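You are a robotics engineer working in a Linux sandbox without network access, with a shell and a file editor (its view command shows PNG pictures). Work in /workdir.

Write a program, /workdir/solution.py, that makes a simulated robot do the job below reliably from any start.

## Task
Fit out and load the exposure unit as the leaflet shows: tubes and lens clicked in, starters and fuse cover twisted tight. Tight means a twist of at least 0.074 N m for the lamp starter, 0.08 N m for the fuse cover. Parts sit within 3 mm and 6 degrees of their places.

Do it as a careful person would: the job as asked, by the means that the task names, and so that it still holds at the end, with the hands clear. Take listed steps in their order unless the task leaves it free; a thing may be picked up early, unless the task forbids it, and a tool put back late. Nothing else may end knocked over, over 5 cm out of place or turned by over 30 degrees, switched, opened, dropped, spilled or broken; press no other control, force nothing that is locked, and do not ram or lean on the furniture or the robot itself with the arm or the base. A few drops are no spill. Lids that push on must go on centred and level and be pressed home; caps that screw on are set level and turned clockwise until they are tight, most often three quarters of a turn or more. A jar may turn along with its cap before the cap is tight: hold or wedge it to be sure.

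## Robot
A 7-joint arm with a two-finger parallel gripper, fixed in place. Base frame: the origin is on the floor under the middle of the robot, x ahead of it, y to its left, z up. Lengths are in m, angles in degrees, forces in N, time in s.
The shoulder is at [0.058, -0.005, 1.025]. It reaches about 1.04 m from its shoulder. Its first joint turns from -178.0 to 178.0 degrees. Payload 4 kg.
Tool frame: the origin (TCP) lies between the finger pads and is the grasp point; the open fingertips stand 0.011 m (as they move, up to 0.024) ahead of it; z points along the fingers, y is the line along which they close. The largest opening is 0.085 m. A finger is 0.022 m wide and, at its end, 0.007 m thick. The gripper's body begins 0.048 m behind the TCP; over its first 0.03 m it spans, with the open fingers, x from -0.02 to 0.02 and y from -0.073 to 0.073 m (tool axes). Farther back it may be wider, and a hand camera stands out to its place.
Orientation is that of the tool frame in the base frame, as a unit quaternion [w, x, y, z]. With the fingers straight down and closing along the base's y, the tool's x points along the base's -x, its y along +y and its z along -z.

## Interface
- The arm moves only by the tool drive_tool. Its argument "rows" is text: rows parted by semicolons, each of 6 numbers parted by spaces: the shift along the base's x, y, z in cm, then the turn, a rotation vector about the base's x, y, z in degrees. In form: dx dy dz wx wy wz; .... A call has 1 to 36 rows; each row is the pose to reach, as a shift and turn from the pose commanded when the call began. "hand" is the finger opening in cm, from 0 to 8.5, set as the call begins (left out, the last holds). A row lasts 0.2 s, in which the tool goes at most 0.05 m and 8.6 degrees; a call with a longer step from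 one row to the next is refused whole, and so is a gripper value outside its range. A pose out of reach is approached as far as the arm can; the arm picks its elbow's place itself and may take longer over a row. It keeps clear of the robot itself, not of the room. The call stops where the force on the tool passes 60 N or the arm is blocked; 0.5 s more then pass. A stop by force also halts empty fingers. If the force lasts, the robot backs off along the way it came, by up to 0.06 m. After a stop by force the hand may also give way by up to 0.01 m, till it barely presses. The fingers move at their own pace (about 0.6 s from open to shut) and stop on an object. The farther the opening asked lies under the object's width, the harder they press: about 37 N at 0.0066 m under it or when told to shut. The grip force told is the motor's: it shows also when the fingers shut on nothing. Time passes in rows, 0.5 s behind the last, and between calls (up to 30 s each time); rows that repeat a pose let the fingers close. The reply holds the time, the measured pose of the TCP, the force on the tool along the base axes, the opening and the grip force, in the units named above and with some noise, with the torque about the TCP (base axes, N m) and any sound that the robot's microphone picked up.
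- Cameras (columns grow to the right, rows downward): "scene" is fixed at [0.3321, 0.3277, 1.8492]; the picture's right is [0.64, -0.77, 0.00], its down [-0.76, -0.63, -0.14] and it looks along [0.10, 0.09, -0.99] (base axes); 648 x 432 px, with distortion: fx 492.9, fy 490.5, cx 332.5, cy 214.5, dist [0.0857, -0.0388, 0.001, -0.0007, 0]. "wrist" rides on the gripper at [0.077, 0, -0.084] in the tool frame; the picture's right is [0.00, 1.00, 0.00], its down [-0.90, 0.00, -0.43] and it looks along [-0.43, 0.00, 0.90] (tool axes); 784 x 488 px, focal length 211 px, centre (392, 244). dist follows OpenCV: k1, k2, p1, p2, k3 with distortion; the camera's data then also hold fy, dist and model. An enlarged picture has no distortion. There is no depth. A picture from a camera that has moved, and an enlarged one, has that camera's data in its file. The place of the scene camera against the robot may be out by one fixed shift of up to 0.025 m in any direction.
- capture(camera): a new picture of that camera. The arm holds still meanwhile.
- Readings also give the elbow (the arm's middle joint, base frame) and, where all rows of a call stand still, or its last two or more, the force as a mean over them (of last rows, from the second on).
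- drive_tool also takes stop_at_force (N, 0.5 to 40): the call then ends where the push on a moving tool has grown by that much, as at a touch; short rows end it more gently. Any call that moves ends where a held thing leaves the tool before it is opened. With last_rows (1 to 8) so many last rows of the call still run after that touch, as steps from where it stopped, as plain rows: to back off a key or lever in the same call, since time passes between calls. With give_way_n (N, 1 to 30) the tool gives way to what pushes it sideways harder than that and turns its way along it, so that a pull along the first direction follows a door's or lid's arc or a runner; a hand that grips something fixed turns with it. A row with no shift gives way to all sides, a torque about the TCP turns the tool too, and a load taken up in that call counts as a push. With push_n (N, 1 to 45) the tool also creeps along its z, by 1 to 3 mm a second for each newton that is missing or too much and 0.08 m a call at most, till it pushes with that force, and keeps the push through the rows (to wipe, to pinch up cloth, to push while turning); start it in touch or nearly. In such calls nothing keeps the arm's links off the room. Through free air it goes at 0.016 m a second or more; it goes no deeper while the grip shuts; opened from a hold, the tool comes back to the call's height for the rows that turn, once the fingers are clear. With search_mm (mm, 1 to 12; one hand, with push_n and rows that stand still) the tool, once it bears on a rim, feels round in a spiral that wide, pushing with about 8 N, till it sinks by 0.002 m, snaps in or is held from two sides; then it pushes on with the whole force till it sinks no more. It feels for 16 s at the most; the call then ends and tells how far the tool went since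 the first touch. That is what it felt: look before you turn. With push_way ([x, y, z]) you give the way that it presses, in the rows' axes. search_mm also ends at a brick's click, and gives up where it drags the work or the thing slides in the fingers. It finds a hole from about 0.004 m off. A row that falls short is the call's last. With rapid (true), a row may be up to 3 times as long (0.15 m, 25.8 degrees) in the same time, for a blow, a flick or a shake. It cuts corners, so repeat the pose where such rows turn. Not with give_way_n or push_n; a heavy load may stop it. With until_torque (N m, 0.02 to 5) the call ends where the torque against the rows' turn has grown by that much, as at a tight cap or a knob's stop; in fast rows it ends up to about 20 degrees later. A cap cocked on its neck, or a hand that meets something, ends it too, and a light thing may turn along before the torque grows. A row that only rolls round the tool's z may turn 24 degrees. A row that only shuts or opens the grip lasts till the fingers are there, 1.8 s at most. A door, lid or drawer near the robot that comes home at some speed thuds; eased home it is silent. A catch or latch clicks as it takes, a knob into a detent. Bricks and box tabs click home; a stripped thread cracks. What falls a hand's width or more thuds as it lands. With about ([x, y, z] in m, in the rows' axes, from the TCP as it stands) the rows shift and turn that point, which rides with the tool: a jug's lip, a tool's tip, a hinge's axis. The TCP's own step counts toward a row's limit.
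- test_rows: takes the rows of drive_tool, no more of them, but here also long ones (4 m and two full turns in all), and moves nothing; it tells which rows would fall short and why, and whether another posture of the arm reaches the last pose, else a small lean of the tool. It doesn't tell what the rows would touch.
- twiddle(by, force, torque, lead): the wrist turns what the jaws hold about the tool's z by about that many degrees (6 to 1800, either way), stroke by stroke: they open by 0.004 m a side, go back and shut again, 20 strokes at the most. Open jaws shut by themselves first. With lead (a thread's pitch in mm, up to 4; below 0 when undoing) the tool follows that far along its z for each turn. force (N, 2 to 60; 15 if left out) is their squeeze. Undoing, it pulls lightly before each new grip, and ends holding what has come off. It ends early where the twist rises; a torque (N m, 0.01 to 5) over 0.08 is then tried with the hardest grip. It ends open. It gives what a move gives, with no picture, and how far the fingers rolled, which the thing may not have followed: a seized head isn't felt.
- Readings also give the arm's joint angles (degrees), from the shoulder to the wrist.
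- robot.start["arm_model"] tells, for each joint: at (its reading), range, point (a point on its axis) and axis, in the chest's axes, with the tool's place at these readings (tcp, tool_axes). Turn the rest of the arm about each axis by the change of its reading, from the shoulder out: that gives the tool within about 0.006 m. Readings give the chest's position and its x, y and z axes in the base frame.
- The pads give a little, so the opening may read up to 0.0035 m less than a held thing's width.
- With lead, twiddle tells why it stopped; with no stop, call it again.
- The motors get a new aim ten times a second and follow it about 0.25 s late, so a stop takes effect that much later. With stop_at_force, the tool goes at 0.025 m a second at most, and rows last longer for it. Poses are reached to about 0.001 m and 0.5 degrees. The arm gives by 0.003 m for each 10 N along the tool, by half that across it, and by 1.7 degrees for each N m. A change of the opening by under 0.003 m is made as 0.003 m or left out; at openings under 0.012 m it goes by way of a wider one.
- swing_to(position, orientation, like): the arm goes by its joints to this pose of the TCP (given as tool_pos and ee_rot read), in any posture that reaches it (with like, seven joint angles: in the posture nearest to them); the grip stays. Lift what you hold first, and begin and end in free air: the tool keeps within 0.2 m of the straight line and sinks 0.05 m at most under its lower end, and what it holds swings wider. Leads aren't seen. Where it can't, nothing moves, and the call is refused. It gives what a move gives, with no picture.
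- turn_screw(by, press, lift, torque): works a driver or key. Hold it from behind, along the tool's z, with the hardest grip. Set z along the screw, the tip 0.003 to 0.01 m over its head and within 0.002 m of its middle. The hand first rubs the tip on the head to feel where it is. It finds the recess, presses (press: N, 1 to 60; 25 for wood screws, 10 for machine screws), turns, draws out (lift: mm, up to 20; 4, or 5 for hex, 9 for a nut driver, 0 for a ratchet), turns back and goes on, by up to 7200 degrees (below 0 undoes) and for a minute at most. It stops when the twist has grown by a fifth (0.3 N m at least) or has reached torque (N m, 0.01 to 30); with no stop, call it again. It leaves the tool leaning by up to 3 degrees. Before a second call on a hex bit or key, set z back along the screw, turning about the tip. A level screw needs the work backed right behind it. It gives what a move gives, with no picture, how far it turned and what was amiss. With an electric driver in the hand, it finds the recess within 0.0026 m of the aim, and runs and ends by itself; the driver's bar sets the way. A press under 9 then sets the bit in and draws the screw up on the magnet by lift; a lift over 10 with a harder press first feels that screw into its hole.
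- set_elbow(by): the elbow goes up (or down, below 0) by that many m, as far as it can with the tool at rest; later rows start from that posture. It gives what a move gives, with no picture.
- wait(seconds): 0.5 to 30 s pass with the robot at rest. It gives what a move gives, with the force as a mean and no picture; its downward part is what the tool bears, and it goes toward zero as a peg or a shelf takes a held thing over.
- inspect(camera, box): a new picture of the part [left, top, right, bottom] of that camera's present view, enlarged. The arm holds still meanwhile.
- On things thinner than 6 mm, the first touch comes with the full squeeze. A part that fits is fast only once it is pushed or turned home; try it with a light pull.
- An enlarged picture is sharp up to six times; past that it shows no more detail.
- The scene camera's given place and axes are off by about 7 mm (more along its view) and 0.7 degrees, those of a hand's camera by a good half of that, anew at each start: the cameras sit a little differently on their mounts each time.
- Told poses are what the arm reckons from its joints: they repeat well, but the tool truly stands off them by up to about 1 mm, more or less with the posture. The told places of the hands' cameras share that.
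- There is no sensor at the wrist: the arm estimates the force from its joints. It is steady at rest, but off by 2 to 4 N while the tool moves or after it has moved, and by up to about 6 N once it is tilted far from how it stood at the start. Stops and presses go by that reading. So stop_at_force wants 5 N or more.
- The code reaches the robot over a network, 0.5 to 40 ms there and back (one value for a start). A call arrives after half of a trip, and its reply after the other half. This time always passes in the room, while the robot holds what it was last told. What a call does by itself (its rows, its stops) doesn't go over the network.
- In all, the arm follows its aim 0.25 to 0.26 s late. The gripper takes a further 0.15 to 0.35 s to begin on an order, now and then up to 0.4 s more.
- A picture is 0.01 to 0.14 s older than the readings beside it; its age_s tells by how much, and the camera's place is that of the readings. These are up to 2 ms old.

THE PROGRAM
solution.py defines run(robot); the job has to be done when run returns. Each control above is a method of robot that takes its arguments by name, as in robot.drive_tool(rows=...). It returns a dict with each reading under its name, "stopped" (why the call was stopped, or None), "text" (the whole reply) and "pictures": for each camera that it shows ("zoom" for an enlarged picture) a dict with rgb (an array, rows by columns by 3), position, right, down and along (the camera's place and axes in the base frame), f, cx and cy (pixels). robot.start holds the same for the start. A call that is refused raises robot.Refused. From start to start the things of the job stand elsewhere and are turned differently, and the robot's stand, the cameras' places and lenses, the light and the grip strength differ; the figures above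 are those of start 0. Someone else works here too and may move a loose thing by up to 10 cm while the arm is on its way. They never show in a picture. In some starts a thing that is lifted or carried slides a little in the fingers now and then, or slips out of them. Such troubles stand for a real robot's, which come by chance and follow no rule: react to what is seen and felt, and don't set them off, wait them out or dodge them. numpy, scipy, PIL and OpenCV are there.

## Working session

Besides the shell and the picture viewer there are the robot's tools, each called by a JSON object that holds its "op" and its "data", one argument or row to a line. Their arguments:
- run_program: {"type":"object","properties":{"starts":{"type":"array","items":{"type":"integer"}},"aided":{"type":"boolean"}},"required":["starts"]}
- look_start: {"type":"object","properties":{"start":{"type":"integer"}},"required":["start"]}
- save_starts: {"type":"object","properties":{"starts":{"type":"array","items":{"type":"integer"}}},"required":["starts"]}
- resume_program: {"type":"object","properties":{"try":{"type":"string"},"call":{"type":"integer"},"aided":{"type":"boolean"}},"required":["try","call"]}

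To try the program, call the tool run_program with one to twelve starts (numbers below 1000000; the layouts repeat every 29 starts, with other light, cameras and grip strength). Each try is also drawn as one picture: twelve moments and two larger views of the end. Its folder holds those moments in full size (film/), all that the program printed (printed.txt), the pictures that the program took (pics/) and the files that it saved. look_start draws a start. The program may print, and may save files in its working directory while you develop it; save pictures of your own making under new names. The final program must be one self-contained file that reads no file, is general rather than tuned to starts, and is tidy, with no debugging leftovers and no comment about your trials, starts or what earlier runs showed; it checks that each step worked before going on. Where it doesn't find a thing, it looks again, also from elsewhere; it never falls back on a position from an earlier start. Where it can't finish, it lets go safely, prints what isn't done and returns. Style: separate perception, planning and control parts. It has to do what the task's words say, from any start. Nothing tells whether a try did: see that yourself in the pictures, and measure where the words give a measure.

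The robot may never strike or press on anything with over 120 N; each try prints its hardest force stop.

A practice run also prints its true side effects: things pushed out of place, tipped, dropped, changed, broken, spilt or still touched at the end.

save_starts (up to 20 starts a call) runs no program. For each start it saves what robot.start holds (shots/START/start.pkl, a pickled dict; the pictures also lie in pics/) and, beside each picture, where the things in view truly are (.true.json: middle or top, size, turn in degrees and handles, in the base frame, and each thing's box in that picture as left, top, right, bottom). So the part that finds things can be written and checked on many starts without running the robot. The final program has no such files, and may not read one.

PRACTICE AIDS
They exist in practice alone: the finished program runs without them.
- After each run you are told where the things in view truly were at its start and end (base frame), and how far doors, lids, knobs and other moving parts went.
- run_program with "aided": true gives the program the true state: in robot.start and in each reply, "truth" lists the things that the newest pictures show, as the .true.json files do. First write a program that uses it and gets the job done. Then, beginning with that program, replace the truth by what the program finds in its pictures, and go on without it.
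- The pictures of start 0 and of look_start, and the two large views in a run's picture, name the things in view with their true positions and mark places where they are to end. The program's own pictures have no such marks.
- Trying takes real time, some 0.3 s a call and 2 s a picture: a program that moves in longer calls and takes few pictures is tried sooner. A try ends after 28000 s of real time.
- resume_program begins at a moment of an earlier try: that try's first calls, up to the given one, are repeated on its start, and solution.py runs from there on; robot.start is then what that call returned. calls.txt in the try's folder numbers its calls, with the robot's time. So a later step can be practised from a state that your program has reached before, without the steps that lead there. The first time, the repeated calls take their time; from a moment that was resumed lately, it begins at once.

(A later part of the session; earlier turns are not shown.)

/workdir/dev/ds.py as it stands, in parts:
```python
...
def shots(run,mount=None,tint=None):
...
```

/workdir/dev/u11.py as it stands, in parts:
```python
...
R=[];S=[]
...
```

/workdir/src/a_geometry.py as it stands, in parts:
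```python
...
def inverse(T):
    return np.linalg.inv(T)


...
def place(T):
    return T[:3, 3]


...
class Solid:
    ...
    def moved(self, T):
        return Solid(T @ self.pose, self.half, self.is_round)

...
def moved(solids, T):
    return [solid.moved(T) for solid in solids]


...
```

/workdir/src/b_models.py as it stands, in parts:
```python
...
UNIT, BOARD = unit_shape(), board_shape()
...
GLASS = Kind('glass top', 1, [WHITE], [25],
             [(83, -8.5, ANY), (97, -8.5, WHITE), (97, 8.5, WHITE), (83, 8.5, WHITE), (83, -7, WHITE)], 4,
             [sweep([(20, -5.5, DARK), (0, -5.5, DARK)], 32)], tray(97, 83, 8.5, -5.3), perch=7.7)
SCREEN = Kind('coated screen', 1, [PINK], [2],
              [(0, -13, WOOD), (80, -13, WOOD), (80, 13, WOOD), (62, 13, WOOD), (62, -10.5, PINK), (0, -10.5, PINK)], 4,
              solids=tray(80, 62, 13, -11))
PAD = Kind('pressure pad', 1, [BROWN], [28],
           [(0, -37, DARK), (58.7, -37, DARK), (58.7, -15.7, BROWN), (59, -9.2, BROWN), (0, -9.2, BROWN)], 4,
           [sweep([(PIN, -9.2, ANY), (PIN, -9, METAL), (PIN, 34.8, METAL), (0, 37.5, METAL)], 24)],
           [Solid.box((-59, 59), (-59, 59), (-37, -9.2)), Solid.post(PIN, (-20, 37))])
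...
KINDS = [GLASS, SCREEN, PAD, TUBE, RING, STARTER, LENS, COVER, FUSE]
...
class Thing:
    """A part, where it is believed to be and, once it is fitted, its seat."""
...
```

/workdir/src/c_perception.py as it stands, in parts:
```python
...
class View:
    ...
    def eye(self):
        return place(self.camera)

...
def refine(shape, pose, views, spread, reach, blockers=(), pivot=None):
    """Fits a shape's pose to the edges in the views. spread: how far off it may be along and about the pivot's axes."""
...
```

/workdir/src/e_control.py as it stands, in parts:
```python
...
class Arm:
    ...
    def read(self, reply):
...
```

{"op": "run_program", "data": {
  "starts": [298,299,300,301,302,303,304,305,306,307]
}}

```text
start 298: the program ran to its end; ended at 1196 s after 714 calls; force stops 0; side effects: none; picture: runs/035_start298/film.png
truly, at the start (base frame, m): ring weight middle [0.108, 0.386, 0.758], turned 170.0 degrees; ring weight middle [0.051, 0.577, 0.756], turned -110.0 degrees; cartridge fuse middle [0.155, 0.32, 0.745], turned -46.0 degrees; glass top middle [0.257, 0.561, 0.768], turned -45.0 degrees; coated screen middle [0.765, 0.18, 0.765], turned 119.0 degrees; pressure pad middle [0.642, -0.04, 0.789], turned 136.0 degrees; lamp tube middle [0.305, 0.298, 0.764], turned -45.0 degrees; lamp tube middle [0.425, 0.178, 0.764], turned -45.0 degrees; lamp tube middle [0.272, 0.265, 0.764], turned -45.0 degrees; lamp tube middle [0.392, 0.145, 0.764], turned -45.0 degrees; lamp starter middle [0.542, 0.118, 0.763], turned 56.0 degrees; lamp starter middle [0.544, -0.014, 0.763], turned 30.0 degrees; lamp starter middle [0.566, 0.083, 0.763], turned 48.0 degrees; lamp starter middle [0.483, -0.011, 0.75], turned -153.0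 degrees; fuse cover middle [0.085, 0.62, 0.754], turned -129.0 degrees; pilot lens middle [0.195, 0.419, 0.762], turned 116.0 degrees
truly, at the end (base frame, m): ring weight middle [0.428, 0.372, 0.858], turned -90.0 degrees; ring weight middle [0.428, 0.373, 0.842], turned 131.0 degrees; glass top middle [0.428, 0.372, 0.808], turned -45.0 degrees; coated screen middle [0.428, 0.373, 0.816], turned -135.0 degrees; pressure pad middle [0.428, 0.373, 0.843], turned 135.0 degrees; lamp starter middle [0.608, 0.297, 0.817], turned 63.0 degrees; lamp starter middle [0.573, 0.262, 0.817], turned 26.0 degrees; lamp starter middle [0.538, 0.297, 0.817], turned -137.0 degrees; lamp starter middle [0.573, 0.333, 0.817], turned 18.0 degrees; fuse cover middle [0.488, 0.241, 0.83], turned 53.0 degrees; pilot lens middle [0.505, 0.189, 0.81], turned -29.0 degrees; lamp case middle [0.463, 0.337, 0.788], turned -45.0 degrees; lamp board middle [0.432, 0.305, 0.753], turned -45.0 degrees; exposure leaflet middle [0.656, 0.544, 0.873], turned -44.0 degrees

start 299: the program ran to its end; ended at 1071 s after 631 calls; force stops 0; side effects: none; picture: runs/035_start299/film.png
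truly, at the start (base frame, m): ring weight middle [0.357, 0.158, 0.76], turned 0.0 degrees; ring weight middle [0.525, 0.304, 0.76], turned 2.0 degrees; cartridge fuse middle [0.415, 0.146, 0.771], turned -99.0 degrees; glass top middle [0.579, 0.165, 0.768], turned -90.0 degrees; coated screen middle [0.596, -0.425, 0.765], turned -90.0 degrees; pressure pad middle [0.405, -0.548, 0.789], turned -112.0 degrees; lamp tube middle [0.427, -0.055, 0.764], turned -90.0 degrees; lamp tube middle [0.427, -0.225, 0.764], turned -90.0 degrees; lamp tube middle [0.38, -0.055, 0.764], turned -90.0 degrees; lamp tube middle [0.38, -0.225, 0.764], turned -90.0 degrees; lamp starter middle [0.464, -0.325, 0.763], turned 17.0 degrees; lamp starter middle [0.328, -0.403, 0.75], turned 172.0 degrees; lamp starter middle [0.38, -0.355, 0.763], turned 140.0 degrees; lamp starter middle [0.545, -0.56, 0.763], turned -52.0 degrees; fuse cover middle [0.434, 0.247, 0.767], turned -120.0 degrees; pilot lens middle [0.441, 0.098, 0.762], turned -42.0 degrees
truly, at the end (base frame, m): ring weight middle [0.567, -0.09, 0.858], turned 59.0 degrees; ring weight middle [0.566, -0.089, 0.842], turned 16.0 degrees; glass top middle [0.567, -0.089, 0.808], turned -90.0 degrees; coated screen middle [0.566, -0.088, 0.816], turned -90.0 degrees; pressure pad middle [0.566, -0.089, 0.843], turned -90.0 degrees; lamp starter middle [0.641, -0.27, 0.817], turned -63.0 degrees; lamp starter middle [0.591, -0.27, 0.817], turned -29.0 degrees; lamp starter middle [0.641, -0.22, 0.817], turned -108.0 degrees; lamp starter middle [0.591, -0.22, 0.817], turned -100.0 degrees; fuse cover middle [0.516, -0.225, 0.83], turned 1.0 degrees; pilot lens middle [0.491, -0.274, 0.81], turned 116.0 degrees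; lamp case middle [0.566, -0.14, 0.788], turned -90.0 degrees; lamp board middle [0.521, -0.14, 0.753], turned -90.0 degrees; exposure leaflet middle [0.84, -0.201, 0.873], turned -99.0 degrees

start 300: the program ran to its end; ended at 1171 s after 682 calls; force stops 0; side effects: none; picture: runs/035_start300/film.png
truly, at the start (base frame, m): ring weight middle [0.195, 0.386, 0.76], turned -45.0 degrees; ring weight middle [0.12, 0.413, 0.76], turned -40.0 degrees; cartridge fuse middle [0.305, 0.326, 0.771], turned -45.0 degrees; glass top middle [0.328, 0.491, 0.768], turned -45.0 degrees; coated screen middle [0.757, 0.086, 0.765], turned -45.0 degrees; pressure pad middle [0.742, -0.153, 0.789], turned -119.0 degrees; lamp tube middle [0.376, 0.227, 0.764], turned -45.0 degrees; lamp tube middle [0.496, 0.107, 0.764], turned -45.0 degrees; lamp tube middle [0.343, 0.194, 0.764], turned -45.0 degrees; lamp tube middle [0.463, 0.074, 0.764], turned -45.0 degrees; lamp starter middle [0.619, 0.063, 0.763], turned -34.0 degrees; lamp starter middle [0.632, -0.033, 0.763], turned 60.0 degrees; lamp starter middle [0.533, 0.001, 0.763], turned 43.0 degrees; lamp starter middle [0.566, -0.043, 0.763], turned 83.0 degrees; fuse cover middle [0.164, 0.46, 0.767], turned 155.0 degrees; pilot lens middle [0.24, 0.342, 0.762], turned -45.0 degrees
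truly, at the end (base frame, m): ring weight middle [0.499, 0.303, 0.858], turned 147.0 degrees; ring weight middle [0.499, 0.303, 0.842], turned -132.0 degrees; glass top middle [0.499, 0.302, 0.808], turned -45.0 degrees; coated screen middle [0.499, 0.303, 0.816], turned -45.0 degrees; pressure pad middle [0.499, 0.303, 0.843], turned -45.0 degrees; lamp starter middle [0.644, 0.192, 0.817], turned -1.0 degrees; lamp starter middle [0.68, 0.227, 0.817], turned 99.0 degrees; lamp starter middle [0.644, 0.262, 0.817], turned 108.0 degrees; lamp starter middle [0.609, 0.227, 0.817], turned -3.0 degrees; fuse cover middle [0.559, 0.171, 0.83], turned 2.0 degrees; pilot lens middle [0.576, 0.118, 0.81], turned -92.0 degrees; lamp case middle [0.535, 0.266, 0.788], turned -45.0 degrees; lamp board middle [0.503, 0.234, 0.753], turned -45.0 degrees; exposure leaflet middle [0.748, 0.419, 0.873], turned -43.0 degrees

start 301: the program ran to its end; ended at 1180 s after 678 calls; force stops 0; side effects: none; picture: runs/035_start301/film.png
truly, at the start (base frame, m): ring weight middle [0.195, 0.457, 0.76], turned -45.0 degrees; ring weight middle [0.144, 0.538, 0.76], turned 70.0 degrees; cartridge fuse middle [0.223, 0.492, 0.771], turned 18.0 degrees; glass top middle [0.328, 0.561, 0.768], turned -45.0 degrees; coated screen middle [0.757, 0.156, 0.765], turned -45.0 degrees; pressure pad middle [0.697, -0.027, 0.789], turned -45.0 degrees; lamp tube middle [0.376, 0.298, 0.764], turned -45.0 degrees; lamp tube middle [0.496, 0.178, 0.764], turned -45.0 degrees; lamp tube middle [0.286, 0.274, 0.748], turned -45.0 degrees; lamp tube middle [0.417, 0.159, 0.76], turned 141.0 degrees; lamp starter middle [0.595, 0.107, 0.769], turned -45.0 degrees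; lamp starter middle [0.619, 0.012, 0.763], turned 44.0 degrees; lamp starter middle [0.648, 0.11, 0.763], turned 132.0 degrees; lamp starter middle [0.817, 0.026, 0.763], turned -100.0 degrees; fuse cover middle [0.209, 0.335, 0.753], turned -48.0 degrees; pilot lens middle [0.35, 0.274, 0.762], turned -164.0 degrees
truly, at the end (base frame, m): ring weight middle [0.5, 0.373, 0.858], turned -90.0 degrees; ring weight middle [0.5, 0.375, 0.842], turned 31.0 degrees; glass top middle [0.499, 0.373, 0.808], turned -45.0 degrees; coated screen middle [0.5, 0.375, 0.816], turned -45.0 degrees; pressure pad middle [0.5, 0.374, 0.843], turned -45.0 degrees; lamp starter middle [0.68, 0.298, 0.817], turned 13.0 degrees; lamp starter middle [0.645, 0.333, 0.817], turned -17.0 degrees; lamp starter middle [0.609, 0.298, 0.817], turned -26.0 degrees; lamp starter middle [0.645, 0.262, 0.817], turned -154.0 degrees; fuse cover middle [0.56, 0.241, 0.83], turned 105.0 degrees; pilot lens middle [0.577, 0.189, 0.81], turned 108.0 degrees; lamp case middle [0.535, 0.337, 0.788], turned -45.0 degrees; lamp board middle [0.503, 0.305, 0.753], turned -45.0 degrees; exposure leaflet middle [0.733, 0.52, 0.873], turned -51.0 degrees

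start 302: the program ran to its end; ended at 987 s after 588 calls; force stops 0; side effects: none; picture: runs/035_start302/film.png
truly, at the start (base frame, m): ring weight middle [0.466, -0.194, 0.76], turned -127.0 degrees; ring weight middle [0.55, -0.173, 0.76], turned -135.0 degrees; cartridge fuse middle [0.663, -0.233, 0.771], turned 74.0 degrees; glass top middle [0.597, -0.363, 0.768], turned -135.0 degrees; coated screen middle [0.201, -0.863, 0.765], turned 155.0 degrees; pressure pad middle [-0.014, -0.792, 0.789], turned -134.0 degrees; lamp tube middle [0.333, -0.411, 0.764], turned -135.0 degrees; lamp tube middle [0.213, -0.531, 0.764], turned -135.0 degrees; lamp tube middle [0.3, -0.378, 0.764], turned -135.0 degrees; lamp tube middle [0.18, -0.498, 0.764], turned -135.0 degrees; lamp starter middle [0.142, -0.63, 0.769], turned -135.0 degrees; lamp starter middle [0.099, -0.697, 0.763], turned 33.0 degrees; lamp starter middle [0.103, -0.591, 0.769], turned -135.0 degrees; lamp starter middle [0.151, -0.683, 0.763], turned 23.0 degrees; fuse cover middle [0.503, -0.251, 0.767], turned -162.0 degrees; pilot lens middle [0.409, -0.315, 0.762], turned -99.0 degrees
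truly, at the end (base frame, m): ring weight middle [0.407, -0.535, 0.842], turned -128.0 degrees; ring weight middle [0.407, -0.534, 0.858], turned 165.0 degrees; glass top middle [0.409, -0.534, 0.808], turned -135.0 degrees; coated screen middle [0.409, -0.535, 0.816], turned 134.0 degrees; pressure pad middle [0.408, -0.534, 0.843], turned -135.0 degrees; lamp starter middle [0.297, -0.679, 0.817], turned 167.0 degrees; lamp starter middle [0.368, -0.679, 0.817], turned 170.0 degrees; lamp starter middle [0.333, -0.644, 0.817], turned -104.0 degrees; lamp starter middle [0.333, -0.715, 0.817], turned 63.0 degrees; fuse cover middle [0.276, -0.594, 0.83], turned 91.0 degrees; pilot lens middle [0.224, -0.611, 0.81], turned -158.0 degrees; lamp case middle [0.372, -0.57, 0.788], turned -135.0 degrees; lamp board middle [0.34, -0.538, 0.753], turned -135.0 degrees

start 303: the program ran to its end; ended at 1267 s after 762 calls; force stops 0; side effects: none; picture: runs/035_start303/film.png
truly, at the start (base frame, m): ring weight middle [0.301, 0.447, 0.76], turned 19.0 degrees; ring weight middle [0.228, 0.583, 0.76], turned -170.0 degrees; cartridge fuse middle [0.376, 0.448, 0.771], turned -82.0 degrees; glass top middle [0.434, 0.597, 0.768], turned -45.0 degrees; coated screen middle [0.907, 0.183, 0.765], turned -138.0 degrees; pressure pad middle [0.769, -0.006, 0.789], turned 134.0 degrees; lamp tube middle [0.482, 0.333, 0.764], turned -45.0 degrees; lamp tube middle [0.602, 0.213, 0.764], turned -45.0 degrees; lamp tube middle [0.449, 0.3, 0.764], turned -45.0 degrees; lamp tube middle [0.569, 0.18, 0.764], turned -45.0 degrees; lamp starter middle [0.778, 0.231, 0.762], turned 52.0 degrees; lamp starter middle [0.617, 0.048, 0.751],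 turned 4.0 degrees; lamp starter middle [0.704, 0.178, 0.763], turned 68.0 degrees; lamp starter middle [0.769, 0.142, 0.763], turned 33.0 degrees; fuse cover middle [0.389, 0.379, 0.767], turned -152.0 degrees; pilot lens middle [0.197, 0.527, 0.762], turned 130.0 degrees
truly, at the end (base frame, m): ring weight middle [0.603, 0.409, 0.858], turned -113.0 degrees; ring weight middle [0.603, 0.409, 0.842], turned -66.0 degrees; glass top middle [0.604, 0.408, 0.808], turned -45.0 degrees; coated screen middle [0.604, 0.408, 0.816], turned -45.0 degrees; pressure pad middle [0.603, 0.409, 0.843], turned 135.0 degrees; lamp starter middle [0.75, 0.297, 0.817], turned 1.0 degrees; lamp starter middle [0.715, 0.332, 0.817], turned 28.0 degrees; lamp starter middle [0.785, 0.332, 0.817], turned -150.0 degrees; lamp starter middle [0.75, 0.368, 0.817], turned 141.0 degrees; fuse cover middle [0.665, 0.276, 0.83], turned -32.0 degrees; pilot lens middle [0.682, 0.224, 0.81], turned 63.0 degrees; lamp case middle [0.641, 0.371, 0.788], turned -45.0 degrees; lamp board middle [0.609, 0.34, 0.753], turned -45.0 degrees; exposure leaflet middle [0.799, 0.588, 0.873], turned -47.0 degrees

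start 304: the program ran to its end; ended at 1154 s after 677 calls; force stops 0; side effects: none; picture: runs/035_start304/film.png
truly, at the start (base frame, m): ring weight middle [0.089, 0.492, 0.76], turned -45.0 degrees; ring weight middle [0.025, 0.604, 0.76], turned -159.0 degrees; cartridge fuse middle [0.3, 0.495, 0.771], turned 68.0 degrees; glass top middle [0.222, 0.597, 0.768], turned -45.0 degrees; coated screen middle [0.651, 0.192, 0.765], turned -45.0 degrees; pressure pad middle [0.591, 0.008, 0.789], turned -45.0 degrees; lamp tube middle [0.27, 0.333, 0.764], turned -45.0 degrees; lamp tube middle [0.39, 0.213, 0.764], turned -45.0 degrees; lamp tube middle [0.237, 0.3, 0.764], turned -45.0 degrees; lamp tube middle [0.357, 0.18, 0.764], turned -45.0 degrees; lamp starter middle [0.457, 0.085, 0.763], turned 23.0 degrees; lamp starter middle [0.472, 0.145, 0.763], turned 20.0 degrees; lamp starter middle [0.552, 0.134, 0.763], turned 53.0 degrees; lamp starter middle [0.491, 0.047, 0.763], turned -31.0 degrees; fuse cover middle [0.103, 0.413, 0.767], turned -3.0 degrees; pilot lens middle [0.164, 0.431, 0.762], turned 100.0 degrees
truly, at the end (base frame, m): ring weight middle [0.393, 0.408, 0.858], turned 43.0 degrees; ring weight middle [0.393, 0.408, 0.842], turned 97.0 degrees; glass top middle [0.393, 0.409, 0.808], turned -45.0 degrees; coated screen middle [0.393, 0.409, 0.816], turned 45.0 degrees; pressure pad middle [0.393, 0.408, 0.843], turned -45.0 degrees; lamp starter middle [0.538, 0.368, 0.817], turned 114.0 degrees; lamp starter middle [0.503, 0.333, 0.817], turned -23.0 degrees; lamp starter middle [0.573, 0.333, 0.817], turned -113.0 degrees; lamp starter middle [0.538, 0.297, 0.817], turned -167.0 degrees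; fuse cover middle [0.453, 0.276, 0.83], turned 45.0 degrees; pilot lens middle [0.47, 0.224, 0.81], turned 177.0 degrees; lamp case middle [0.429, 0.372, 0.788], turned -45.0 degrees; lamp board middle [0.397, 0.34, 0.753], turned -45.0 degrees; exposure leaflet middle [0.589, 0.574, 0.873], turned -40.0 degrees

start 305: the program ran to its end; ended at 1164 s after 663 calls; force stops 0; side effects: none; picture: runs/035_start305/film.png
truly, at the start (base frame, m): ring weight middle [-0.003, 0.563, 0.757], turned -106.0 degrees; ring weight middle [0.068, 0.654, 0.759], turned -100.0 degrees; cartridge fuse middle [0.202, 0.413, 0.771], turned -133.0 degrees; glass top middle [0.257, 0.632, 0.768], turned -45.0 degrees; coated screen middle [0.771, 0.255, 0.765], turned -32.0 degrees; pressure pad middle [0.722, 0.045, 0.789], turned -150.0 degrees; lamp tube middle [0.305, 0.369, 0.764], turned -45.0 degrees; lamp tube middle [0.425, 0.249, 0.764], turned -45.0 degrees; lamp tube middle [0.272, 0.336, 0.764], turned -45.0 degrees; lamp tube middle [0.392, 0.215, 0.764], turned -45.0 degrees; lamp starter middle [0.68, 0.143, 0.763], turned -24.0 degrees; lamp starter middle [0.496, 0.156, 0.763], turned 26.0 degrees; lamp starter middle [0.523, 0.121, 0.763], turned -10.0 degrees; lamp starter middle [0.583, 0.17, 0.763], turned 71.0 degrees; fuse cover middle [0.156, 0.429, 0.767], turned -175.0 degrees; pilot lens middle [0.1, 0.501, 0.762], turned -148.0 degrees
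truly, at the end (base frame, m): ring weight middle [0.428, 0.443, 0.842], turned 134.0 degrees; ring weight middle [0.428, 0.443, 0.858], turned -150.0 degrees; glass top middle [0.428, 0.445, 0.808], turned -45.0 degrees; coated screen middle [0.428, 0.444, 0.816], turned 135.0 degrees; pressure pad middle [0.428, 0.443, 0.843], turned -135.0 degrees; lamp starter middle [0.609, 0.368, 0.817], turned -18.0 degrees; lamp starter middle [0.574, 0.333, 0.817], turned -176.0 degrees; lamp starter middle [0.574, 0.404, 0.817], turned 102.0 degrees; lamp starter middle [0.538, 0.368, 0.817], turned -48.0 degrees; fuse cover middle [0.489, 0.312, 0.83], turned -31.0 degrees; pilot lens middle [0.506, 0.26, 0.81], turned 158.0 degrees; lamp case middle [0.464, 0.407, 0.788], turned -45.0 degrees; lamp board middle [0.432, 0.376, 0.753], turned -45.0 degrees

start 306: the program ran to its end; ended at 1063 s after 626 calls; force stops 0; side effects: none; picture: runs/035_start306/film.png
truly, at the start (base frame, m): ring weight middle [0.104, 0.517, 0.76], turned 66.0 degrees; ring weight middle [0.035, 0.566, 0.76], turned 0.0 degrees; cartridge fuse middle [0.113, 0.686, 0.771], turned -114.0 degrees; glass top middle [0.257, 0.632, 0.768], turned -45.0 degrees; coated screen middle [0.687, 0.227, 0.765], turned -45.0 degrees; pressure pad middle [0.696, -0.019, 0.787], turned 168.0 degrees; lamp tube middle [0.305, 0.369, 0.764], turned -45.0 degrees; lamp tube middle [0.425, 0.249, 0.764], turned -45.0 degrees; lamp tube middle [0.272, 0.336, 0.764], turned -45.0 degrees; lamp tube middle [0.392, 0.215, 0.764], turned -45.0 degrees; lamp starter middle [0.503, 0.149, 0.763], turned 49.0 degrees; lamp starter middle [0.561, 0.14, 0.769], turned -45.0 degrees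; lamp starter middle [0.515, 0.106, 0.763], turned 8.0 degrees; lamp starter middle [0.424, 0.115, 0.75], turned -136.0 degrees; fuse cover middle [0.194, 0.427, 0.767], turned -45.0 degrees; pilot lens middle [0.146, 0.472, 0.762], turned 125.0 degrees
truly, at the end (base frame, m): ring weight middle [0.429, 0.443, 0.858], turned -8.0 degrees; ring weight middle [0.429, 0.445, 0.842], turned -74.0 degrees; glass top middle [0.428, 0.444, 0.808], turned -45.0 degrees; coated screen middle [0.429, 0.444, 0.816], turned 45.0 degrees; pressure pad middle [0.428, 0.444, 0.843], turned -135.0 degrees; lamp starter middle [0.538, 0.368, 0.817], turned 25.0 degrees; lamp starter middle [0.609, 0.368, 0.817], turned -32.0 degrees; lamp starter middle [0.574, 0.333, 0.817], turned 25.0 degrees; lamp starter middle [0.574, 0.403, 0.817], turned 57.0 degrees; fuse cover middle [0.489, 0.312, 0.83], turned 105.0 degrees; pilot lens middle [0.506, 0.259, 0.81], turned 81.0 degrees; lamp case middle [0.464, 0.407, 0.788], turned -45.0 degrees; lamp board middle [0.432, 0.376, 0.753], turned -45.0 degrees

start 307: the program ran to its end; ended at 1031 s after 598 calls; force stops 0; side effects: none; picture: runs/035_start307/film.png
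truly, at the start (base frame, m): ring weight middle [0.561, 0.335, 0.76], turned -90.0 degrees; ring weight middle [0.557, 0.434, 0.76], turned -105.0 degrees; cartridge fuse middle [0.683, 0.196, 0.771], turned -97.0 degrees; glass top middle [0.729, 0.315, 0.768], turned -90.0 degrees; coated screen middle [0.746, -0.275, 0.765], turned -90.0 degrees; pressure pad middle [0.553, -0.452, 0.788], turned -115.0 degrees; lamp tube middle [0.577, 0.095, 0.764], turned -90.0 degrees; lamp tube middle [0.577, -0.075, 0.764], turned -90.0 degrees; lamp tube middle [0.53, 0.095, 0.764], turned -90.0 degrees; lamp tube middle [0.53, -0.075, 0.764], turned -90.0 degrees; lamp starter middle [0.482, -0.167, 0.751], turned -180.0 degrees; lamp starter middle [0.61, -0.233, 0.762], turned -91.0 degrees; lamp starter middle [0.541, -0.195, 0.769], turned -90.0 degrees; lamp starter middle [0.559, -0.288, 0.763], turned -167.0 degrees; fuse cover middle [0.557, 0.219, 0.767], turned -109.0 degrees; pilot lens middle [0.561, 0.272, 0.762], turned -90.0 degrees
truly, at the end (base frame, m): ring weight middle [0.715, 0.063, 0.858], turned -16.0 degrees; ring weight middle [0.716, 0.063, 0.842], turned 44.0 degrees; glass top middle [0.717, 0.062, 0.808], turned -90.0 degrees; coated screen middle [0.718, 0.062, 0.816], turned 0.0 degrees; pressure pad middle [0.716, 0.062, 0.843], turned -90.0 degrees; lamp starter middle [0.741, -0.07, 0.817], turned -172.0 degrees; lamp starter middle [0.791, -0.12, 0.817], turned 121.0 degrees; lamp starter middle [0.791, -0.07, 0.817], turned -44.0 degrees; lamp starter middle [0.741, -0.12, 0.817], turned -66.0 degrees; fuse cover middle [0.666, -0.075, 0.83], turned -30.0 degrees; pilot lens middle [0.641, -0.124, 0.81], turned -10.0 degrees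; lamp case middle [0.716, 0.01, 0.788], turned -90.0 degrees; lamp board middle [0.671, 0.01, 0.753], turned -90.0 degrees; exposure leaflet middle [0.974, -0.078, 0.873], turned -87.0 degrees
```

```bash
cd /workdir; cat runs/035_start*/printed.txt | head; cat > tmp/ends.py <<'E'
import numpy as np
# start: yaw, case, starters(4), cover, lens, glass, screen, pad, ring, ring   (mm, from the replies)
D={
137:(-90,(666,10),[(691,-120),(741,-120),(741,-70),(691,-70)],(616,-75),(591,-124),(667,62),(668,61),(668,61),(668,61),(667,61)),
141:(-45,(499,443),[(609,369),(644,404),(609,439),(573,404)],(524,347),(541,295),(463,479),(464,480),(463,479),(463,479),(463,480)),
200:(-45,(535,266),[(645,191),(610,227),(680,227),(645,262)],(560,170),(577,118),(500,302),(500,302),(500,301),(500,301),(500,301)),
201:(-45,(535,336),[(644,333),(644,262),(609,297),(680,297)],(559,241),(576,189),(499,373),(499,373),(499,373),(499,374),(499,373)),
202:(-45,(500,443),[(609,369),(645,404),(609,440),(574,404)],(525,348),(542,295),(465,480),(465,480),(464,480),(464,480),(464,480)),
203:(-45,(570,513),[(644,474),(715,473),(679,438),(680,509)],(594,417),(611,365),(534,549),(535,550),(535,550),(535,550),(535,550)),
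204:(-45,(535,478),[(680,439),(609,439),(645,404),(645,475)],(560,383),(577,330),(499,514),(499,514),(499,514),(499,514),(499,515)),
205:(-45,(535,408),[(645,334),(680,369),(610,369),(645,404)],(560,312),(577,260),(500,444),(499,445),(499,445),(499,445),(500,446)),
206:(-45,(500,443),[(644,404),(609,368),(609,439),(574,404)],(524,347),(541,295),(464,479),(464,480),(464,480),(464,481),(463,480)),
207:(-45,(535,407),[(680,368),(644,333),(644,404),(609,368)],(559,312),(576,260),(499,444),(499,443),(499,444),(499,445),(500,444)),
298:(-45,(463,337),[(608,297),(573,262),(538,297),(573,333)],(488,241),(505,189),(428,372),(428,373),(428,373),(428,373),(428,372)),
299:(-90,(566,-140),[(641,-270),(591,-270),(641,-220),(591,-220)],(516,-225),(491,-274),(567,-89),(566,-88),(566,-89),(566,-89),(567,-90)),
300:(-45,(535,266),[(644,192),(680,227),(644,262),(609,227)],(559,171),(576,118),(499,302),(499,303),(499,303),(499,303),(499,303)),
301:(-45,(535,337),[(680,298),(645,333),(609,298),(645,262)],(560,241),(577,189),(499,373),(500,375),(500,374),(500,375),(500,373)),
302:(-135,(372,-570),[(297,-679),(368,-679),(333,-644),(333,-715)],(276,-594),(224,-611),(409,-534),(409,-535),(408,-534),(407,-535),(407,-534)),
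303:(-45,(641,371),[(750,297),(715,332),(785,332),(750,368)],(665,276),(682,224),(604,408),(604,408),(603,409),(603,409),(603,409)),
304:(-45,(429,372),[(538,368),(503,333),(573,333),(538,297)],(453,276),(470,224),(393,409),(393,409),(393,408),(393,408),(393,408)),
305:(-45,(464,407),[(609,368),(574,333),(574,404),(538,368)],(489,312),(506,260),(428,445),(428,444),(428,443),(428,443),(428,443)),
306:(-45,(464,407),[(538,368),(609,368),(574,333),(574,403)],(489,312),(506,259),(428,444),(429,444),(428,444),(429,445),(429,443)),
307:(-90,(716,10),[(741,-70),(791,-120),(791,-70),(741,-120)],(666,-75),(641,-124),(717,62),(718,62),(716,62),(716,63),(715,63)),
}
A=[]
for s,(yaw,case,st,cov,lens,*stack) in D.items():
    a=np.radians(yaw); R=np.array([[np.cos(a),-np.sin(a)],[np.sin(a),np.cos(a)]])
    o=(np.array(case)-R@[51,0]+4*(np.mean(st,0)-R@[156,50])+np.array(cov)-R@[136,-50]+np.array(lens)-R@[185,-75])/7
    e=(np.array(stack)-o)@R; A.append(e)
    print(s,' '.join('(%4.1f %4.1f)'%tuple(v) for v in e),' max %.1f'%np.hypot(*e.T).max())
A=np.array(A); print('mean',A.mean(0).round(2).tolist(),'\nsd',A.std(0).round(2).tolist())
E
python tmp/ends.py; for r in runs/032_start*; do echo -n "$(basename $r) "; grep " stack " $r/log.txt | tail -5 | sed -E 's/.*<(\w+) \[ *([-0-9.]+) +([-0-9.]+).*/(\2 \3)/' | tr '\n' ' '; echo; done
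```

```text
137 (-1.0  1.0) ( 0.0  2.0) ( 0.0  2.0) ( 0.0  2.0) ( 0.0  1.0)  max 2.0
141 (-0.1  0.0) (-0.1  1.4) (-0.1  0.0) (-0.1  0.0) (-0.9  0.7)  max 1.4
200 ( 0.4  0.7) ( 0.4  0.7) ( 1.1  0.0) ( 1.1  0.0) ( 1.1  0.0)  max 1.1
201 (-0.1  0.8) (-0.1  0.8) (-0.1  0.8) (-0.9  1.5) (-0.1  0.8)  max 1.7
202 ( 0.3  1.4) ( 0.3  1.4) (-0.4  0.7) (-0.4  0.7) (-0.4  0.7)  max 1.4
203 (-0.0  0.5) (-0.0  1.9) (-0.0  1.9) (-0.0  1.9) (-0.0  1.9)  max 1.9
204 ( 0.1 -0.2) ( 0.1 -0.2) ( 0.1 -0.2) ( 0.1 -0.2) (-0.7  0.5)  max 0.8
205 ( 0.5  0.6) (-1.0  0.6) (-1.0  0.6) (-1.0  0.6) (-1.0  2.0)  max 2.2
206 ( 0.3  0.6) (-0.4  1.3) (-0.4  1.3) (-1.2  2.0) (-1.2  0.6)  max 2.3
207 (-0.1  0.8) ( 0.6  0.1) (-0.1  0.8) (-0.9  1.5) ( 0.6  1.5)  max 1.7
298 ( 0.9  0.2) ( 0.2  0.9) ( 0.2  0.9) ( 0.2  0.9) ( 0.9  0.2)  max 0.9
299 ( 0.0  1.0) (-1.0  0.0) ( 0.0  0.0) ( 0.0  0.0) ( 1.0  1.0)  max 1.4
300 ( 0.4  0.3) (-0.3  1.0) (-0.3  1.0) (-0.3  1.0) (-0.3  1.0)  max 1.1
301 (-0.2  0.1) (-1.0  2.2) (-0.2  1.5) (-1.0  2.2) ( 0.5  0.8)  max 2.4
302 (-0.5  1.2) ( 0.2  1.9) ( 0.2  0.5) ( 1.6  0.5) ( 0.9 -0.2)  max 1.9
303 (-0.8  0.2) (-0.8  0.2) (-2.2  0.2) (-2.2  0.2) (-2.2  0.2)  max 2.2
304 (-0.4  1.3) (-0.4  1.3) ( 0.3  0.6) ( 0.3  0.6) ( 0.3  0.6)  max 1.4
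305 (-1.3  1.1) (-0.5  0.4) ( 0.2 -0.3) ( 0.2 -0.3) ( 0.2 -0.3)  max 1.7
306 (-0.8  0.6) (-0.0  1.3) (-0.8  0.6) (-0.8  2.0) ( 0.7  0.6)  max 2.2
307 (-1.0  1.0) (-1.0  2.0) (-1.0  0.0) (-2.0  0.0) (-2.0 -1.0)  max 2.2
mean [[-0.19, 0.67], [-0.26, 1.07], [-0.25, 0.66], [-0.37, 0.87], [-0.14, 0.64]] 
sd [[0.55, 0.44], [0.47, 0.72], [0.63, 0.65], [0.87, 0.84], [0.91, 0.7]]
032_start137 (-0.4 -0.2) (-0.1 1.) (0.4 0.9) (-0.2 2.) (0.1 0.9) 
032_start141 (0.4 -0.1) (0.1 1.2) (-0.1 -0.3) (-0.1 0.5) (-0.7 0.6) 
032_start200 (1.2 -0.3) (0.5 -0.2) (0.5 -0.2) (1.3 0.) (1.3 -0.4) 
032_start201 (0.1 -0.3) (-0. 0.3) (-0.6 0.2) (-1. 1.) (-0.8 0.6) 
032_start202 (0.6 0.6) (-0.2 0.9) (-0.4 0.4) (-0.3 0.7) (0.1 0.6) 
032_start203 (-0.5 -0.8) (-0.6 0.6) (-0.2 0.2) (-0.1 0.8) (-0.4 1.2) 
032_start204 (0.6 0.) (0.8 -0.4) (-0.3 0.2) (-0.5 -0.) (-0.4 0.5) 
032_start205 (0.8 -0.1) (-0.7 0.) (-1.1 1.) (-1.4 0.4) (-1.2 1.9) 
032_start206 (0.4 0.1) (-0.2 1.1) (-0.5 0.9) (-1. 1.8) (-0.8 0.6) 
032_start207 (-0.5 -0.1) (1.2 -0.6) (-0.2 0.6) (-1. 1.4) (0.3 0.9) 
```

```bash
cd /workdir; sed -n 1,60p dev/ds.py | cut -c1-200; cat dev/v.py | cut -c1-220 | head -40; N=1 W=170 dev/L '032_start203' 520 670 | grep -E "SEAT|in hand|felt|confirm|unit checked|stack|move" | head -60
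```

```text
"""offline dataset access"""
import json,glob,os,sys,time,pickle
import numpy as np, cv2
_src=''.join(open(f).read() for f in sorted(glob.glob('/workdir/src/*.py')))
open('/tmp/sol_%d.py'%os.getuid(),'w').write(_src)
exec(compile(_src,'/tmp/sol_%d.py'%os.getuid(),'exec'))
np.set_printoptions(precision=2,suppress=True,linewidth=170)
RUNS={int(d.split('start')[1]):d for d in sorted(glob.glob('/workdir/runs/01[01]_start*'))}
def pic(f):
    j=json.load(open(f[:-4]+'.json')); j['rgb']=cv2.imread(f)[...,::-1]; return j
def truth_bench(tr):
    t=[t for t in tr if t['name']=='glass top'][0]; T=shift(np.array(t['centre'])*1000)@spin(Z*t['yaw'])@shift(254.3,-12.4,0); T[2,3]=752; return T
def load(s,mount=np.eye(4),tags=None):
    d=RUNS[s]; L=json.load(open(d+'/log.json')); fs=[f for f in sorted(glob.glob(d+'/pics/*.png')) if '/000_' not in f]; out=[]
    for e,f in zip(L['log'],fs):
        if tags and e['tag'] not in tags: continue
        T=shift(np.array(e['p'])*1000); T[:3,:3]=e['R']; v=View.of(pic(f),mount,[x.grown(1) for x in moved(finger_solids(e['w']*1000)+HAND_BODY[:2],T)]); v.tool=T; v.opening=e['w']*1000; v.tag=e['tag'
    return L['start'],out
def draw(view,items,k=1.0,gamma=0.7,crop=None,blockers=(),label=''):
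    im=(255*(view.rgb/255.)**gamma).astype(np.uint8)[...,::-1]; o=np.zeros(2)
    if crop is not None:
        P,r=crop; c=view.project(P); h=float(r*view.scale(P)); k=k/(2*h); o=c-h; n=int(round(2*h*k))
        im=cv2.warpAffine(im,np.array([[k,0,-o[0]*k],[0,k,-o[1]*k]]),(n,n),flags=cv2.INTER_CUBIC)
    else: im=cv2.warpAffine(im,np.array([[k,0,0],[0,k,0.]]),(int(im.shape[1]*k),int(im.shape[0]*k)),flags=cv2.INTER_CUBIC)
    for n,(shape,pose) in enumerate(items):
        P,_=shape.outline(pose,view.eye); P=P[view.shows(P,blockers)]
        for q in (view.project(P)-o)*k: cv2.circle(im,(int(q[0]*16),int(q[1]*16)),10,[(0,255,255),(255,0,255),(255,255,0),(0,128,255)][n%4],-1,cv2.LINE_AA,4)
    cv2.putText(im,label,(3,14),0,0.5,(0,0,255),1,cv2.LINE_AA)
    return im
def sheet(ims,cols,out='/workdir/tmp/m.png'):
    h=max(i.shape[0] for i in ims); w=max(i.shape[1] for i in ims); S=np.zeros((h*-(-len(ims)//cols),w*cols,3),np.uint8)
    for n,i in enumerate(ims): S[n//cols*h:n//cols*h+i.shape[0],n%cols*w:n%cols*w+i.shape[1]]=i
    cv2.imwrite(out,S)
def cal(s): return pickle.load(open('/workdir/tmp/cal.pkl','rb'))[s]
def fitdims(make,dims,cases,spread=(3,3,3,3,3,3),reaches=(2,1,0.5,0.5),prior=3.):
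    """cases: [pose,views,blockers]; fits shared dims and each pose"""
    keys=list(dims); x=np.array([dims[k] for k in keys],float); x0=x.copy(); n=len(keys)
    class Fixed(Shape):
        def __init__(s,sh): s.__dict__=dict(sh.__dict__)
    for reach in reaches:
        sh=make(**dict(zip(keys,x))); D=[]
        for k in range(n):
            for h in (1e-3,-1e-3):
                e=make(**dict(zip(keys,x+np.eye(n)[k]*h))).edges
                if e.shape==sh.edges.shape: D.append((e[:,:3]-sh.edges[:,:3])/h); break
            else: raise Exception(keys[k])
        from scipy.spatial import cKDTree
        tree=cKDTree(sh.edges[:,:3]); probes=[];Js=[]
        for c,case in enumerate(cases):
            pose,views,bl=case
            for v in views:
                p=Probe(v,sh,pose,reach,bl)
                if not p.count: continue
                idx=tree.query(apply(inverse(pose),p.points))[1]; J=np.zeros((p.count,n+6*len(cases)))
                for k in range(n): J[:,k]=((D[k][idx]@pose[:3,:3].T)*p.slope).sum(1)
                J[:,n+6*c:n+6*c+6]=p.motion(place(pose)); probes.append(p); Js.append(J)
        sp=np.r_[np.full(n,prior),np.tile(spread,len(cases))]; st=solve(probes,Js,np.diag(1/sp),np.r_[x0-x,np.zeros(6*len(cases))]/sp); x=x+st[:n]
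        for c,case in enumerate(cases): case[0]=stepped(case[0],st[n+6*c:n+6*c+6])
    r={k:round(float(a),2) for k,a in zip(keys,x)}; sh=make(**r); print(r,'support',np.array([support(sh,c[0],c[1],c[2])[0] for c in cases]))
    return sh
"""v.py run size cols pic[:kindword] ... : pictures with the believed poses drawn"""
from ds import *
V=shots(sys.argv[1]); size=int(sys.argv[2]); K={k.name:k for k in KINDS}; ims=[]
calls=[e['call'] for e in V.log]
for a in sys.argv[4:]:
    c,*w=a.split(':'); v=V[calls.index(int(c))]; e=v.e
    items=[(K[n].shape,T) for n,T,f,h in e['things'] if w and w[0] in n]+([(UNIT,e['bench'])] if w and w[0]=='unit' else [])
    ims.append(draw(v,items,size/784,0.8,label=a))
sheet(ims,int(sys.argv[3]))
#525 * move glass top cost 1.1 tilt 16->16 goal [-0. -0. 56.] seat grip [5.4 -90. 23.1] q7 77->99
#533 * in hand [-0.52 -0.13 1.74 1.1 0.09 0.34] 0.75 <top [0.2 -0.7 99.7] ax 1.5/-0.2 s1.00 >
#535 * in hand [-0.08 -0.03 -0.12 -0.07 -0.2 0.03] 0.75 <top [-0.3 -0.6 75.7] ax 0.5/-0.1 s1.00 >
#538 * felt -2.21 [0.1 -0.06 -2.2 0.09 0.37 -0.16]
#541 * confirm <top [-0.1 -0.7 56.6] ax 0.2/-0.1 s0.86 > 0.26
#545 * unit checked [-1.61 1.05 -0.07] 0.72 1
#545 * stack <top [-0.8 -1. 56.6] ax 0.2/-0.1 s0.90 > 0.48
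#545 * SEAT coated screen 12
#551 * move coated screen cost 3.2 tilt 16->15 goal [-0. 0. 64.] seat grip [-5.3 71. 29.] q7 19->-13
#559 * in hand [0.2 -0.1 0.2 0.14 0.22 -0.06] 0.83 <screen [0.3 0.9 116.8] ax 0.1/0.5 s1.00 >
#561 * in hand [0.04 0.07 -0.22 -0.2 -0.17 0.03] 0.85 <screen [-0.5 0.5 92.1] ax 0.3/0.4 s1.00 >
#564 * felt -0.22 [-0.02 0.44 -0.23 -0.06 -0.2 0.17]
#567 * confirm <screen [-0.3 0.9 64.3] ax 0.2/-0.1 s0.88 > 0.43
#571 * unit checked [-0.44 0.06 0.03] 0.80 1
#571 * stack <top [-0.6 -0.8 56.6] ax 0.2/-0.1 s0.95 > 0.35
#571 * stack <screen [-0.6 0.7 64.3] ax 0.2/-0.1 s0.93 > 0.44
#571 * SEAT pressure pad 13
#577 * move pressure pad cost 0.2 tilt 15->15 goal [-0. 0. 91.] seat grip [5.4 0. 30.6] q7 -38->-6
#585 * in hand [0.08 -0.07 0.07 0. 0. -0.18] 0.77 <pad [0.1 -0.3 152.6] ax 0.4/0.1 s1.00 >
#587 * in hand [0.52 -0.14 -0.08 0. -0. 0.] 0.85 <pad [-0. 0.2 128.5] ax 0.4/0.1 s1.00 >
#590 * felt 0.70 [0.33 0.04 0.7 -0.18 0.2 -0.]
#593 * confirm <pad [0.1 -0.2 91.7] ax 0.1/0.1 s0.98 > 0.13
#597 * unit checked [-0.5 -0.13 0.01] 0.81 1
#597 * stack <top [-0.4 -1. 56.6] ax 0.2/-0.2 s0.96 > 0.39
#597 * stack <screen [-0.4 0.2 64.3] ax 0.2/-0.1 s0.92 > 0.21
#597 * stack <pad [-0.1 -0.4 91.7] ax 0.1/-0.0 s0.92 > 0.18
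#597 * SEAT ring weight 14
#603 * move ring weight cost 1.3 tilt 8->7 goal [-0. 0. 90.] seat grip [2.2 0. 18.1] q7 4->-5
#611 * in hand [0.39 -0.15 0.28 0.01 -0.28 0.29] 0.89 <weight [-0.2 0.3 175.8] ax [0. -0. 1.] s1.00 >
#613 * in hand [-0.28 -0.1 -0.21 0. -0.1 0.25] 0.91 <weight [-0.1 -0.8 150.4] ax [0. -0. 1.] s1.00 >
#617 * felt 0.45 [0.06 0.11 0.45 0.16 -0.01 -0.11]
#620 * confirm <weight [-0. 0.5 90.1] ax [0. 0. 1.] s0.56 > 0.15
#624 * unit checked [-0.49 -0.07 0.01] 0.80 1
#634 * unit checked [-0.5 -0.09 0.01] 0.80 1
#634 * stack <top [-0.5 -1. 56.6] ax 0.2/-0.2 s0.95 > 0.39
#634 * stack <screen [-0.5 0.2 64.3] ax 0.2/-0.1 s0.94 > 0.26
#634 * stack <pad [-0.2 -0.3 91.7] ax 0.1/-0.0 s0.92 > 0.16
#634 * stack <weight [0.2 0.1 91.3] ax [0. 0. 1.] s0.93 > 0.36
#634 * SEAT ring weight 15
#640 * move ring weight cost 1.4 tilt 15->15 goal [-0. -0. 106.] seat grip [4.3 0. 19.] q7 -44->-43
#649 * in hand [-0.1 -0.57 -0.11 0.01 -0.02 0.9] 0.82 <weight [-0.3 0.7 175.5] ax [-0. 0. 1.] s1.00 >
#651 * in hand [0.32 0.34 0.26 0.01 -0.08 -0.15] 0.77 <weight [0.2 0.7 150.3] ax [-0. 0. 1.] s1.00 >
#654 * felt 0.79 [0.18 0.45 0.78 -0.09 0.07 0.]
#657 * confirm <weight [-0.1 0.8 106.4] ax [0. 0. 1.] s0.71 > 0.24
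#661 * unit checked [-0.59 0.21 -0.03] 0.78 1
#661 * stack <top [-0.5 -0.8 56.6] ax 0.2/-0.2 s0.97 > 0.34
#661 * stack <screen [-0.6 0.6 64.3] ax 0.2/-0.1 s0.94 > 0.43
#661 * stack <pad [-0.2 0.2 91.6] ax 0.1/-0.0 s0.91 > 0.13
#661 * stack <weight [-0.1 0.8 91.3] ax [0. 0. 1.] s0.87 > 0.36
#661 * stack <weight [-0.4 1.2 106.4] ax [0. 0. 1.] s0.84 > 0.37
```

```bash
cd /workdir/dev; export OMP_NUM_THREADS=1 OPENBLAS_NUM_THREADS=1; sed -n 60,90p ds.py | cut -c1-260; cat > t90.py <<'E'
from ds import *
import io,contextlib
with contextlib.redirect_stdout(io.StringIO()): exec(open('/workdir/tmp/ends.py').read())
K={k.name:k for k in KINDS}
rows=[]
for s,(yaw,case,st,cov,lens,*stack) in list(D.items())[:10]:
    a=np.radians(yaw); R=np.array([[np.cos(a),-np.sin(a)],[np.sin(a),np.cos(a)]])
    o=(np.array(case)-R@[51,0]+4*(np.mean(st,0)-R@[156,50])+np.array(cov)-R@[136,-50]+np.array(lens)-R@[185,-75])/7
    tr=(np.array(stack)-o)@R
    V=shots('032_start%d'%s); n=len(V.log); views=[V[n-2],V[n-1]]; e=views[1].e; B=e['bench']
    cal=[x for x in V.log if np.abs(x['mount']-np.eye(4)).max()>0][0]['bench']
    things=[Thing(K[nm],T) for nm,T,f,h in e['things']]
    parts=[x for t in things for x in t.solids]
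    U=refine(UNIT,B,views,(2,2,2,.3,.3,.5),1.5,parts)
    out=[((place(cal)[:2]-o)@R).round(1),round(cal[2,3],1),((place(B)[:2]-o)@R).round(1),place(inverse(B)@U).round(1)]
    r=[]
    for k,kind in enumerate((GLASS,SCREEN,PAD)):
        t=next(t for t in things if t.kind is kind); bl=moved(UNIT.solids,B)+[x for u in things if u is not t for x in u.solids]
        P=refine(kind.shape,t.pose,views,(2,2,2,.3,.3,1),2,bl); p=place(inverse(U)@P); out.append(np.r_[p[:2]-tr[k],p[2]].round(1)); r.append(np.r_[p[:2]-tr[k],p[2]])
    rows.append(np.r_[out[0],out[2],out[3],np.ravel(r)])
    print(s,*out)
print(np.mean(rows,0),'\n',np.std(rows,0))
E
python t90.py
```

```text
    return sh
def tpose(t):
    """truth -> pose with z along the part's axis"""
    T=shift(np.array(t['centre'])*1000)@spin(Z*t['yaw'])
    if t['name']=='lamp tube': return T@spin(Y*90)
    return T@spin(X*t['tilt'])
KN={'lamp tube':TUBE,'lamp starter':STARTER,'cartridge fuse':FUSE,'pilot lens':LENS,'fuse cover':COVER,'glass top':GLASS,'coated screen':SCREEN,'pressure pad':PAD,'ring weight':RING}
def gt(s): return pickle.load(open('/workdir/tmp/gt.pkl','rb'))[s]

def DEBUG(*a): pass
def NOTE(*a): pass
def shots(run,mount=None,tint=None):
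    d=glob.glob('/workdir/runs/'+run)[0]; L=pickle.load(open(d+'/shots.pkl','rb')); fs=sorted(glob.glob(d+'/pics/*_zoom.png'),key=lambda f:(int(os.path.basename(f).split('_')[0]),f)); fs=fs[len(fs)-len(L):]
    class Lazy:
        def __len__(s): return len(L)
        log=L; files=fs
        def __getitem__(s,k):
            if isinstance(k,slice): return [s[i] for i in range(len(L))[k]]
            e=L[k]; v=View.of(pic(fs[k]),e['mount'] if mount is None else mount,[x.grown(1) for x in moved(finger_solids(e['opening'])+HAND_BODY[:2],e['tool'])],e['tint'] if tint is None else tint); v.e=e; return v
    return Lazy()
def run_truth(V):
    out=[]
    for e in V.log:
        for t in e['truth'] or []:
            if t['name'] in KN and all(length(np.array(t['centre'])-u['centre'])>0.006 for u in out): out.append(t)
    return out
137 [-0.5  0.3] 750.9 [-0.5  0.8] [-0.1  0.4 -0.1] [ 0.7 -1.5 56.9] [-0.  -1.5 64.5] [ 0.4 -1.3 92. ]
141 [-0.3 -0.3] 751.4 [-0.6  0.1] [-0.5  0.6  0.1] [ 1.1 -0.7 56. ] [ 0.7 -0.8 64.5] [ 0.6 -0.7 91.1]
200 [ 0.3 -0.6] 751.0 [ 0.9 -0. ] [-0.2  0.2 -0. ] [ 0.4 -1.2 55.6] [-0.1 -1.1 63.6] [-1.1 -0.5 91. ]
201 [-0.5 -0.2] 751.3 [-0.1  0.1] [-0.2  0.1  0.2] [ 0.6 -1.4 55.9] [ 0.  -0.6 63.6] [-0.4 -1.  91.4]
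202 [-1.6  0.3] 750.6 [-1.7  1.3] [0.1 0.1 0. ] [ 0.1 -0.9 56. ] [-0.6 -0.6 64.1] [-0.1 -0.4 91.3]
203 [-1.1 -0.3] 750.9 [-0.9 -0.1] [-0.6 -0.4 -0. ] [ 0.3 -1.3 57.1] [-0.1 -1.2 64.6] [ 0.3 -1.6 91.3]
204 [-0.5 -0.6] 751.7 [-0.   0.1] [0.  0.3 0.5] [ 0.3 -0.1 55.9] [ 0.5 -0.5 63.8] [-0.7  0.2 90.8]
205 [ 0.7 -0.3] 750.9 [0.9 0.7] [-0.2 -0.2 -0.3] [ 0.5 -0.4 56.3] [ 0.5 -0.3 64.6] [ 0.   0.6 92. ]
206 [-0.3 -0.4] 750.9 [-0.2 -0. ] [-0.2  0.4 -0. ] [ 0.3 -1.  56.7] [ 0.4 -0.7 64.3] [ 0.1 -0.9 91.8]
207 [ 0.1 -0.1] 750.7 [0.1 0.3] [-0.1  0.4 -0.4] [-0.  -1.3 57.1] [ 0.6 -1.1 64.7] [-0.  -0.7 92. ]
[-0.37 -0.22 -0.21  0.33 -0.2   0.19 -0.    0.42 -0.98 56.35  0.19 -0.85 64.22 -0.09 -0.62 91.47] 
 [0.63 0.3  0.74 0.43 0.2  0.29 0.24 0.3  0.43 0.5  0.39 0.35 0.4  0.49 0.62 0.44]
```

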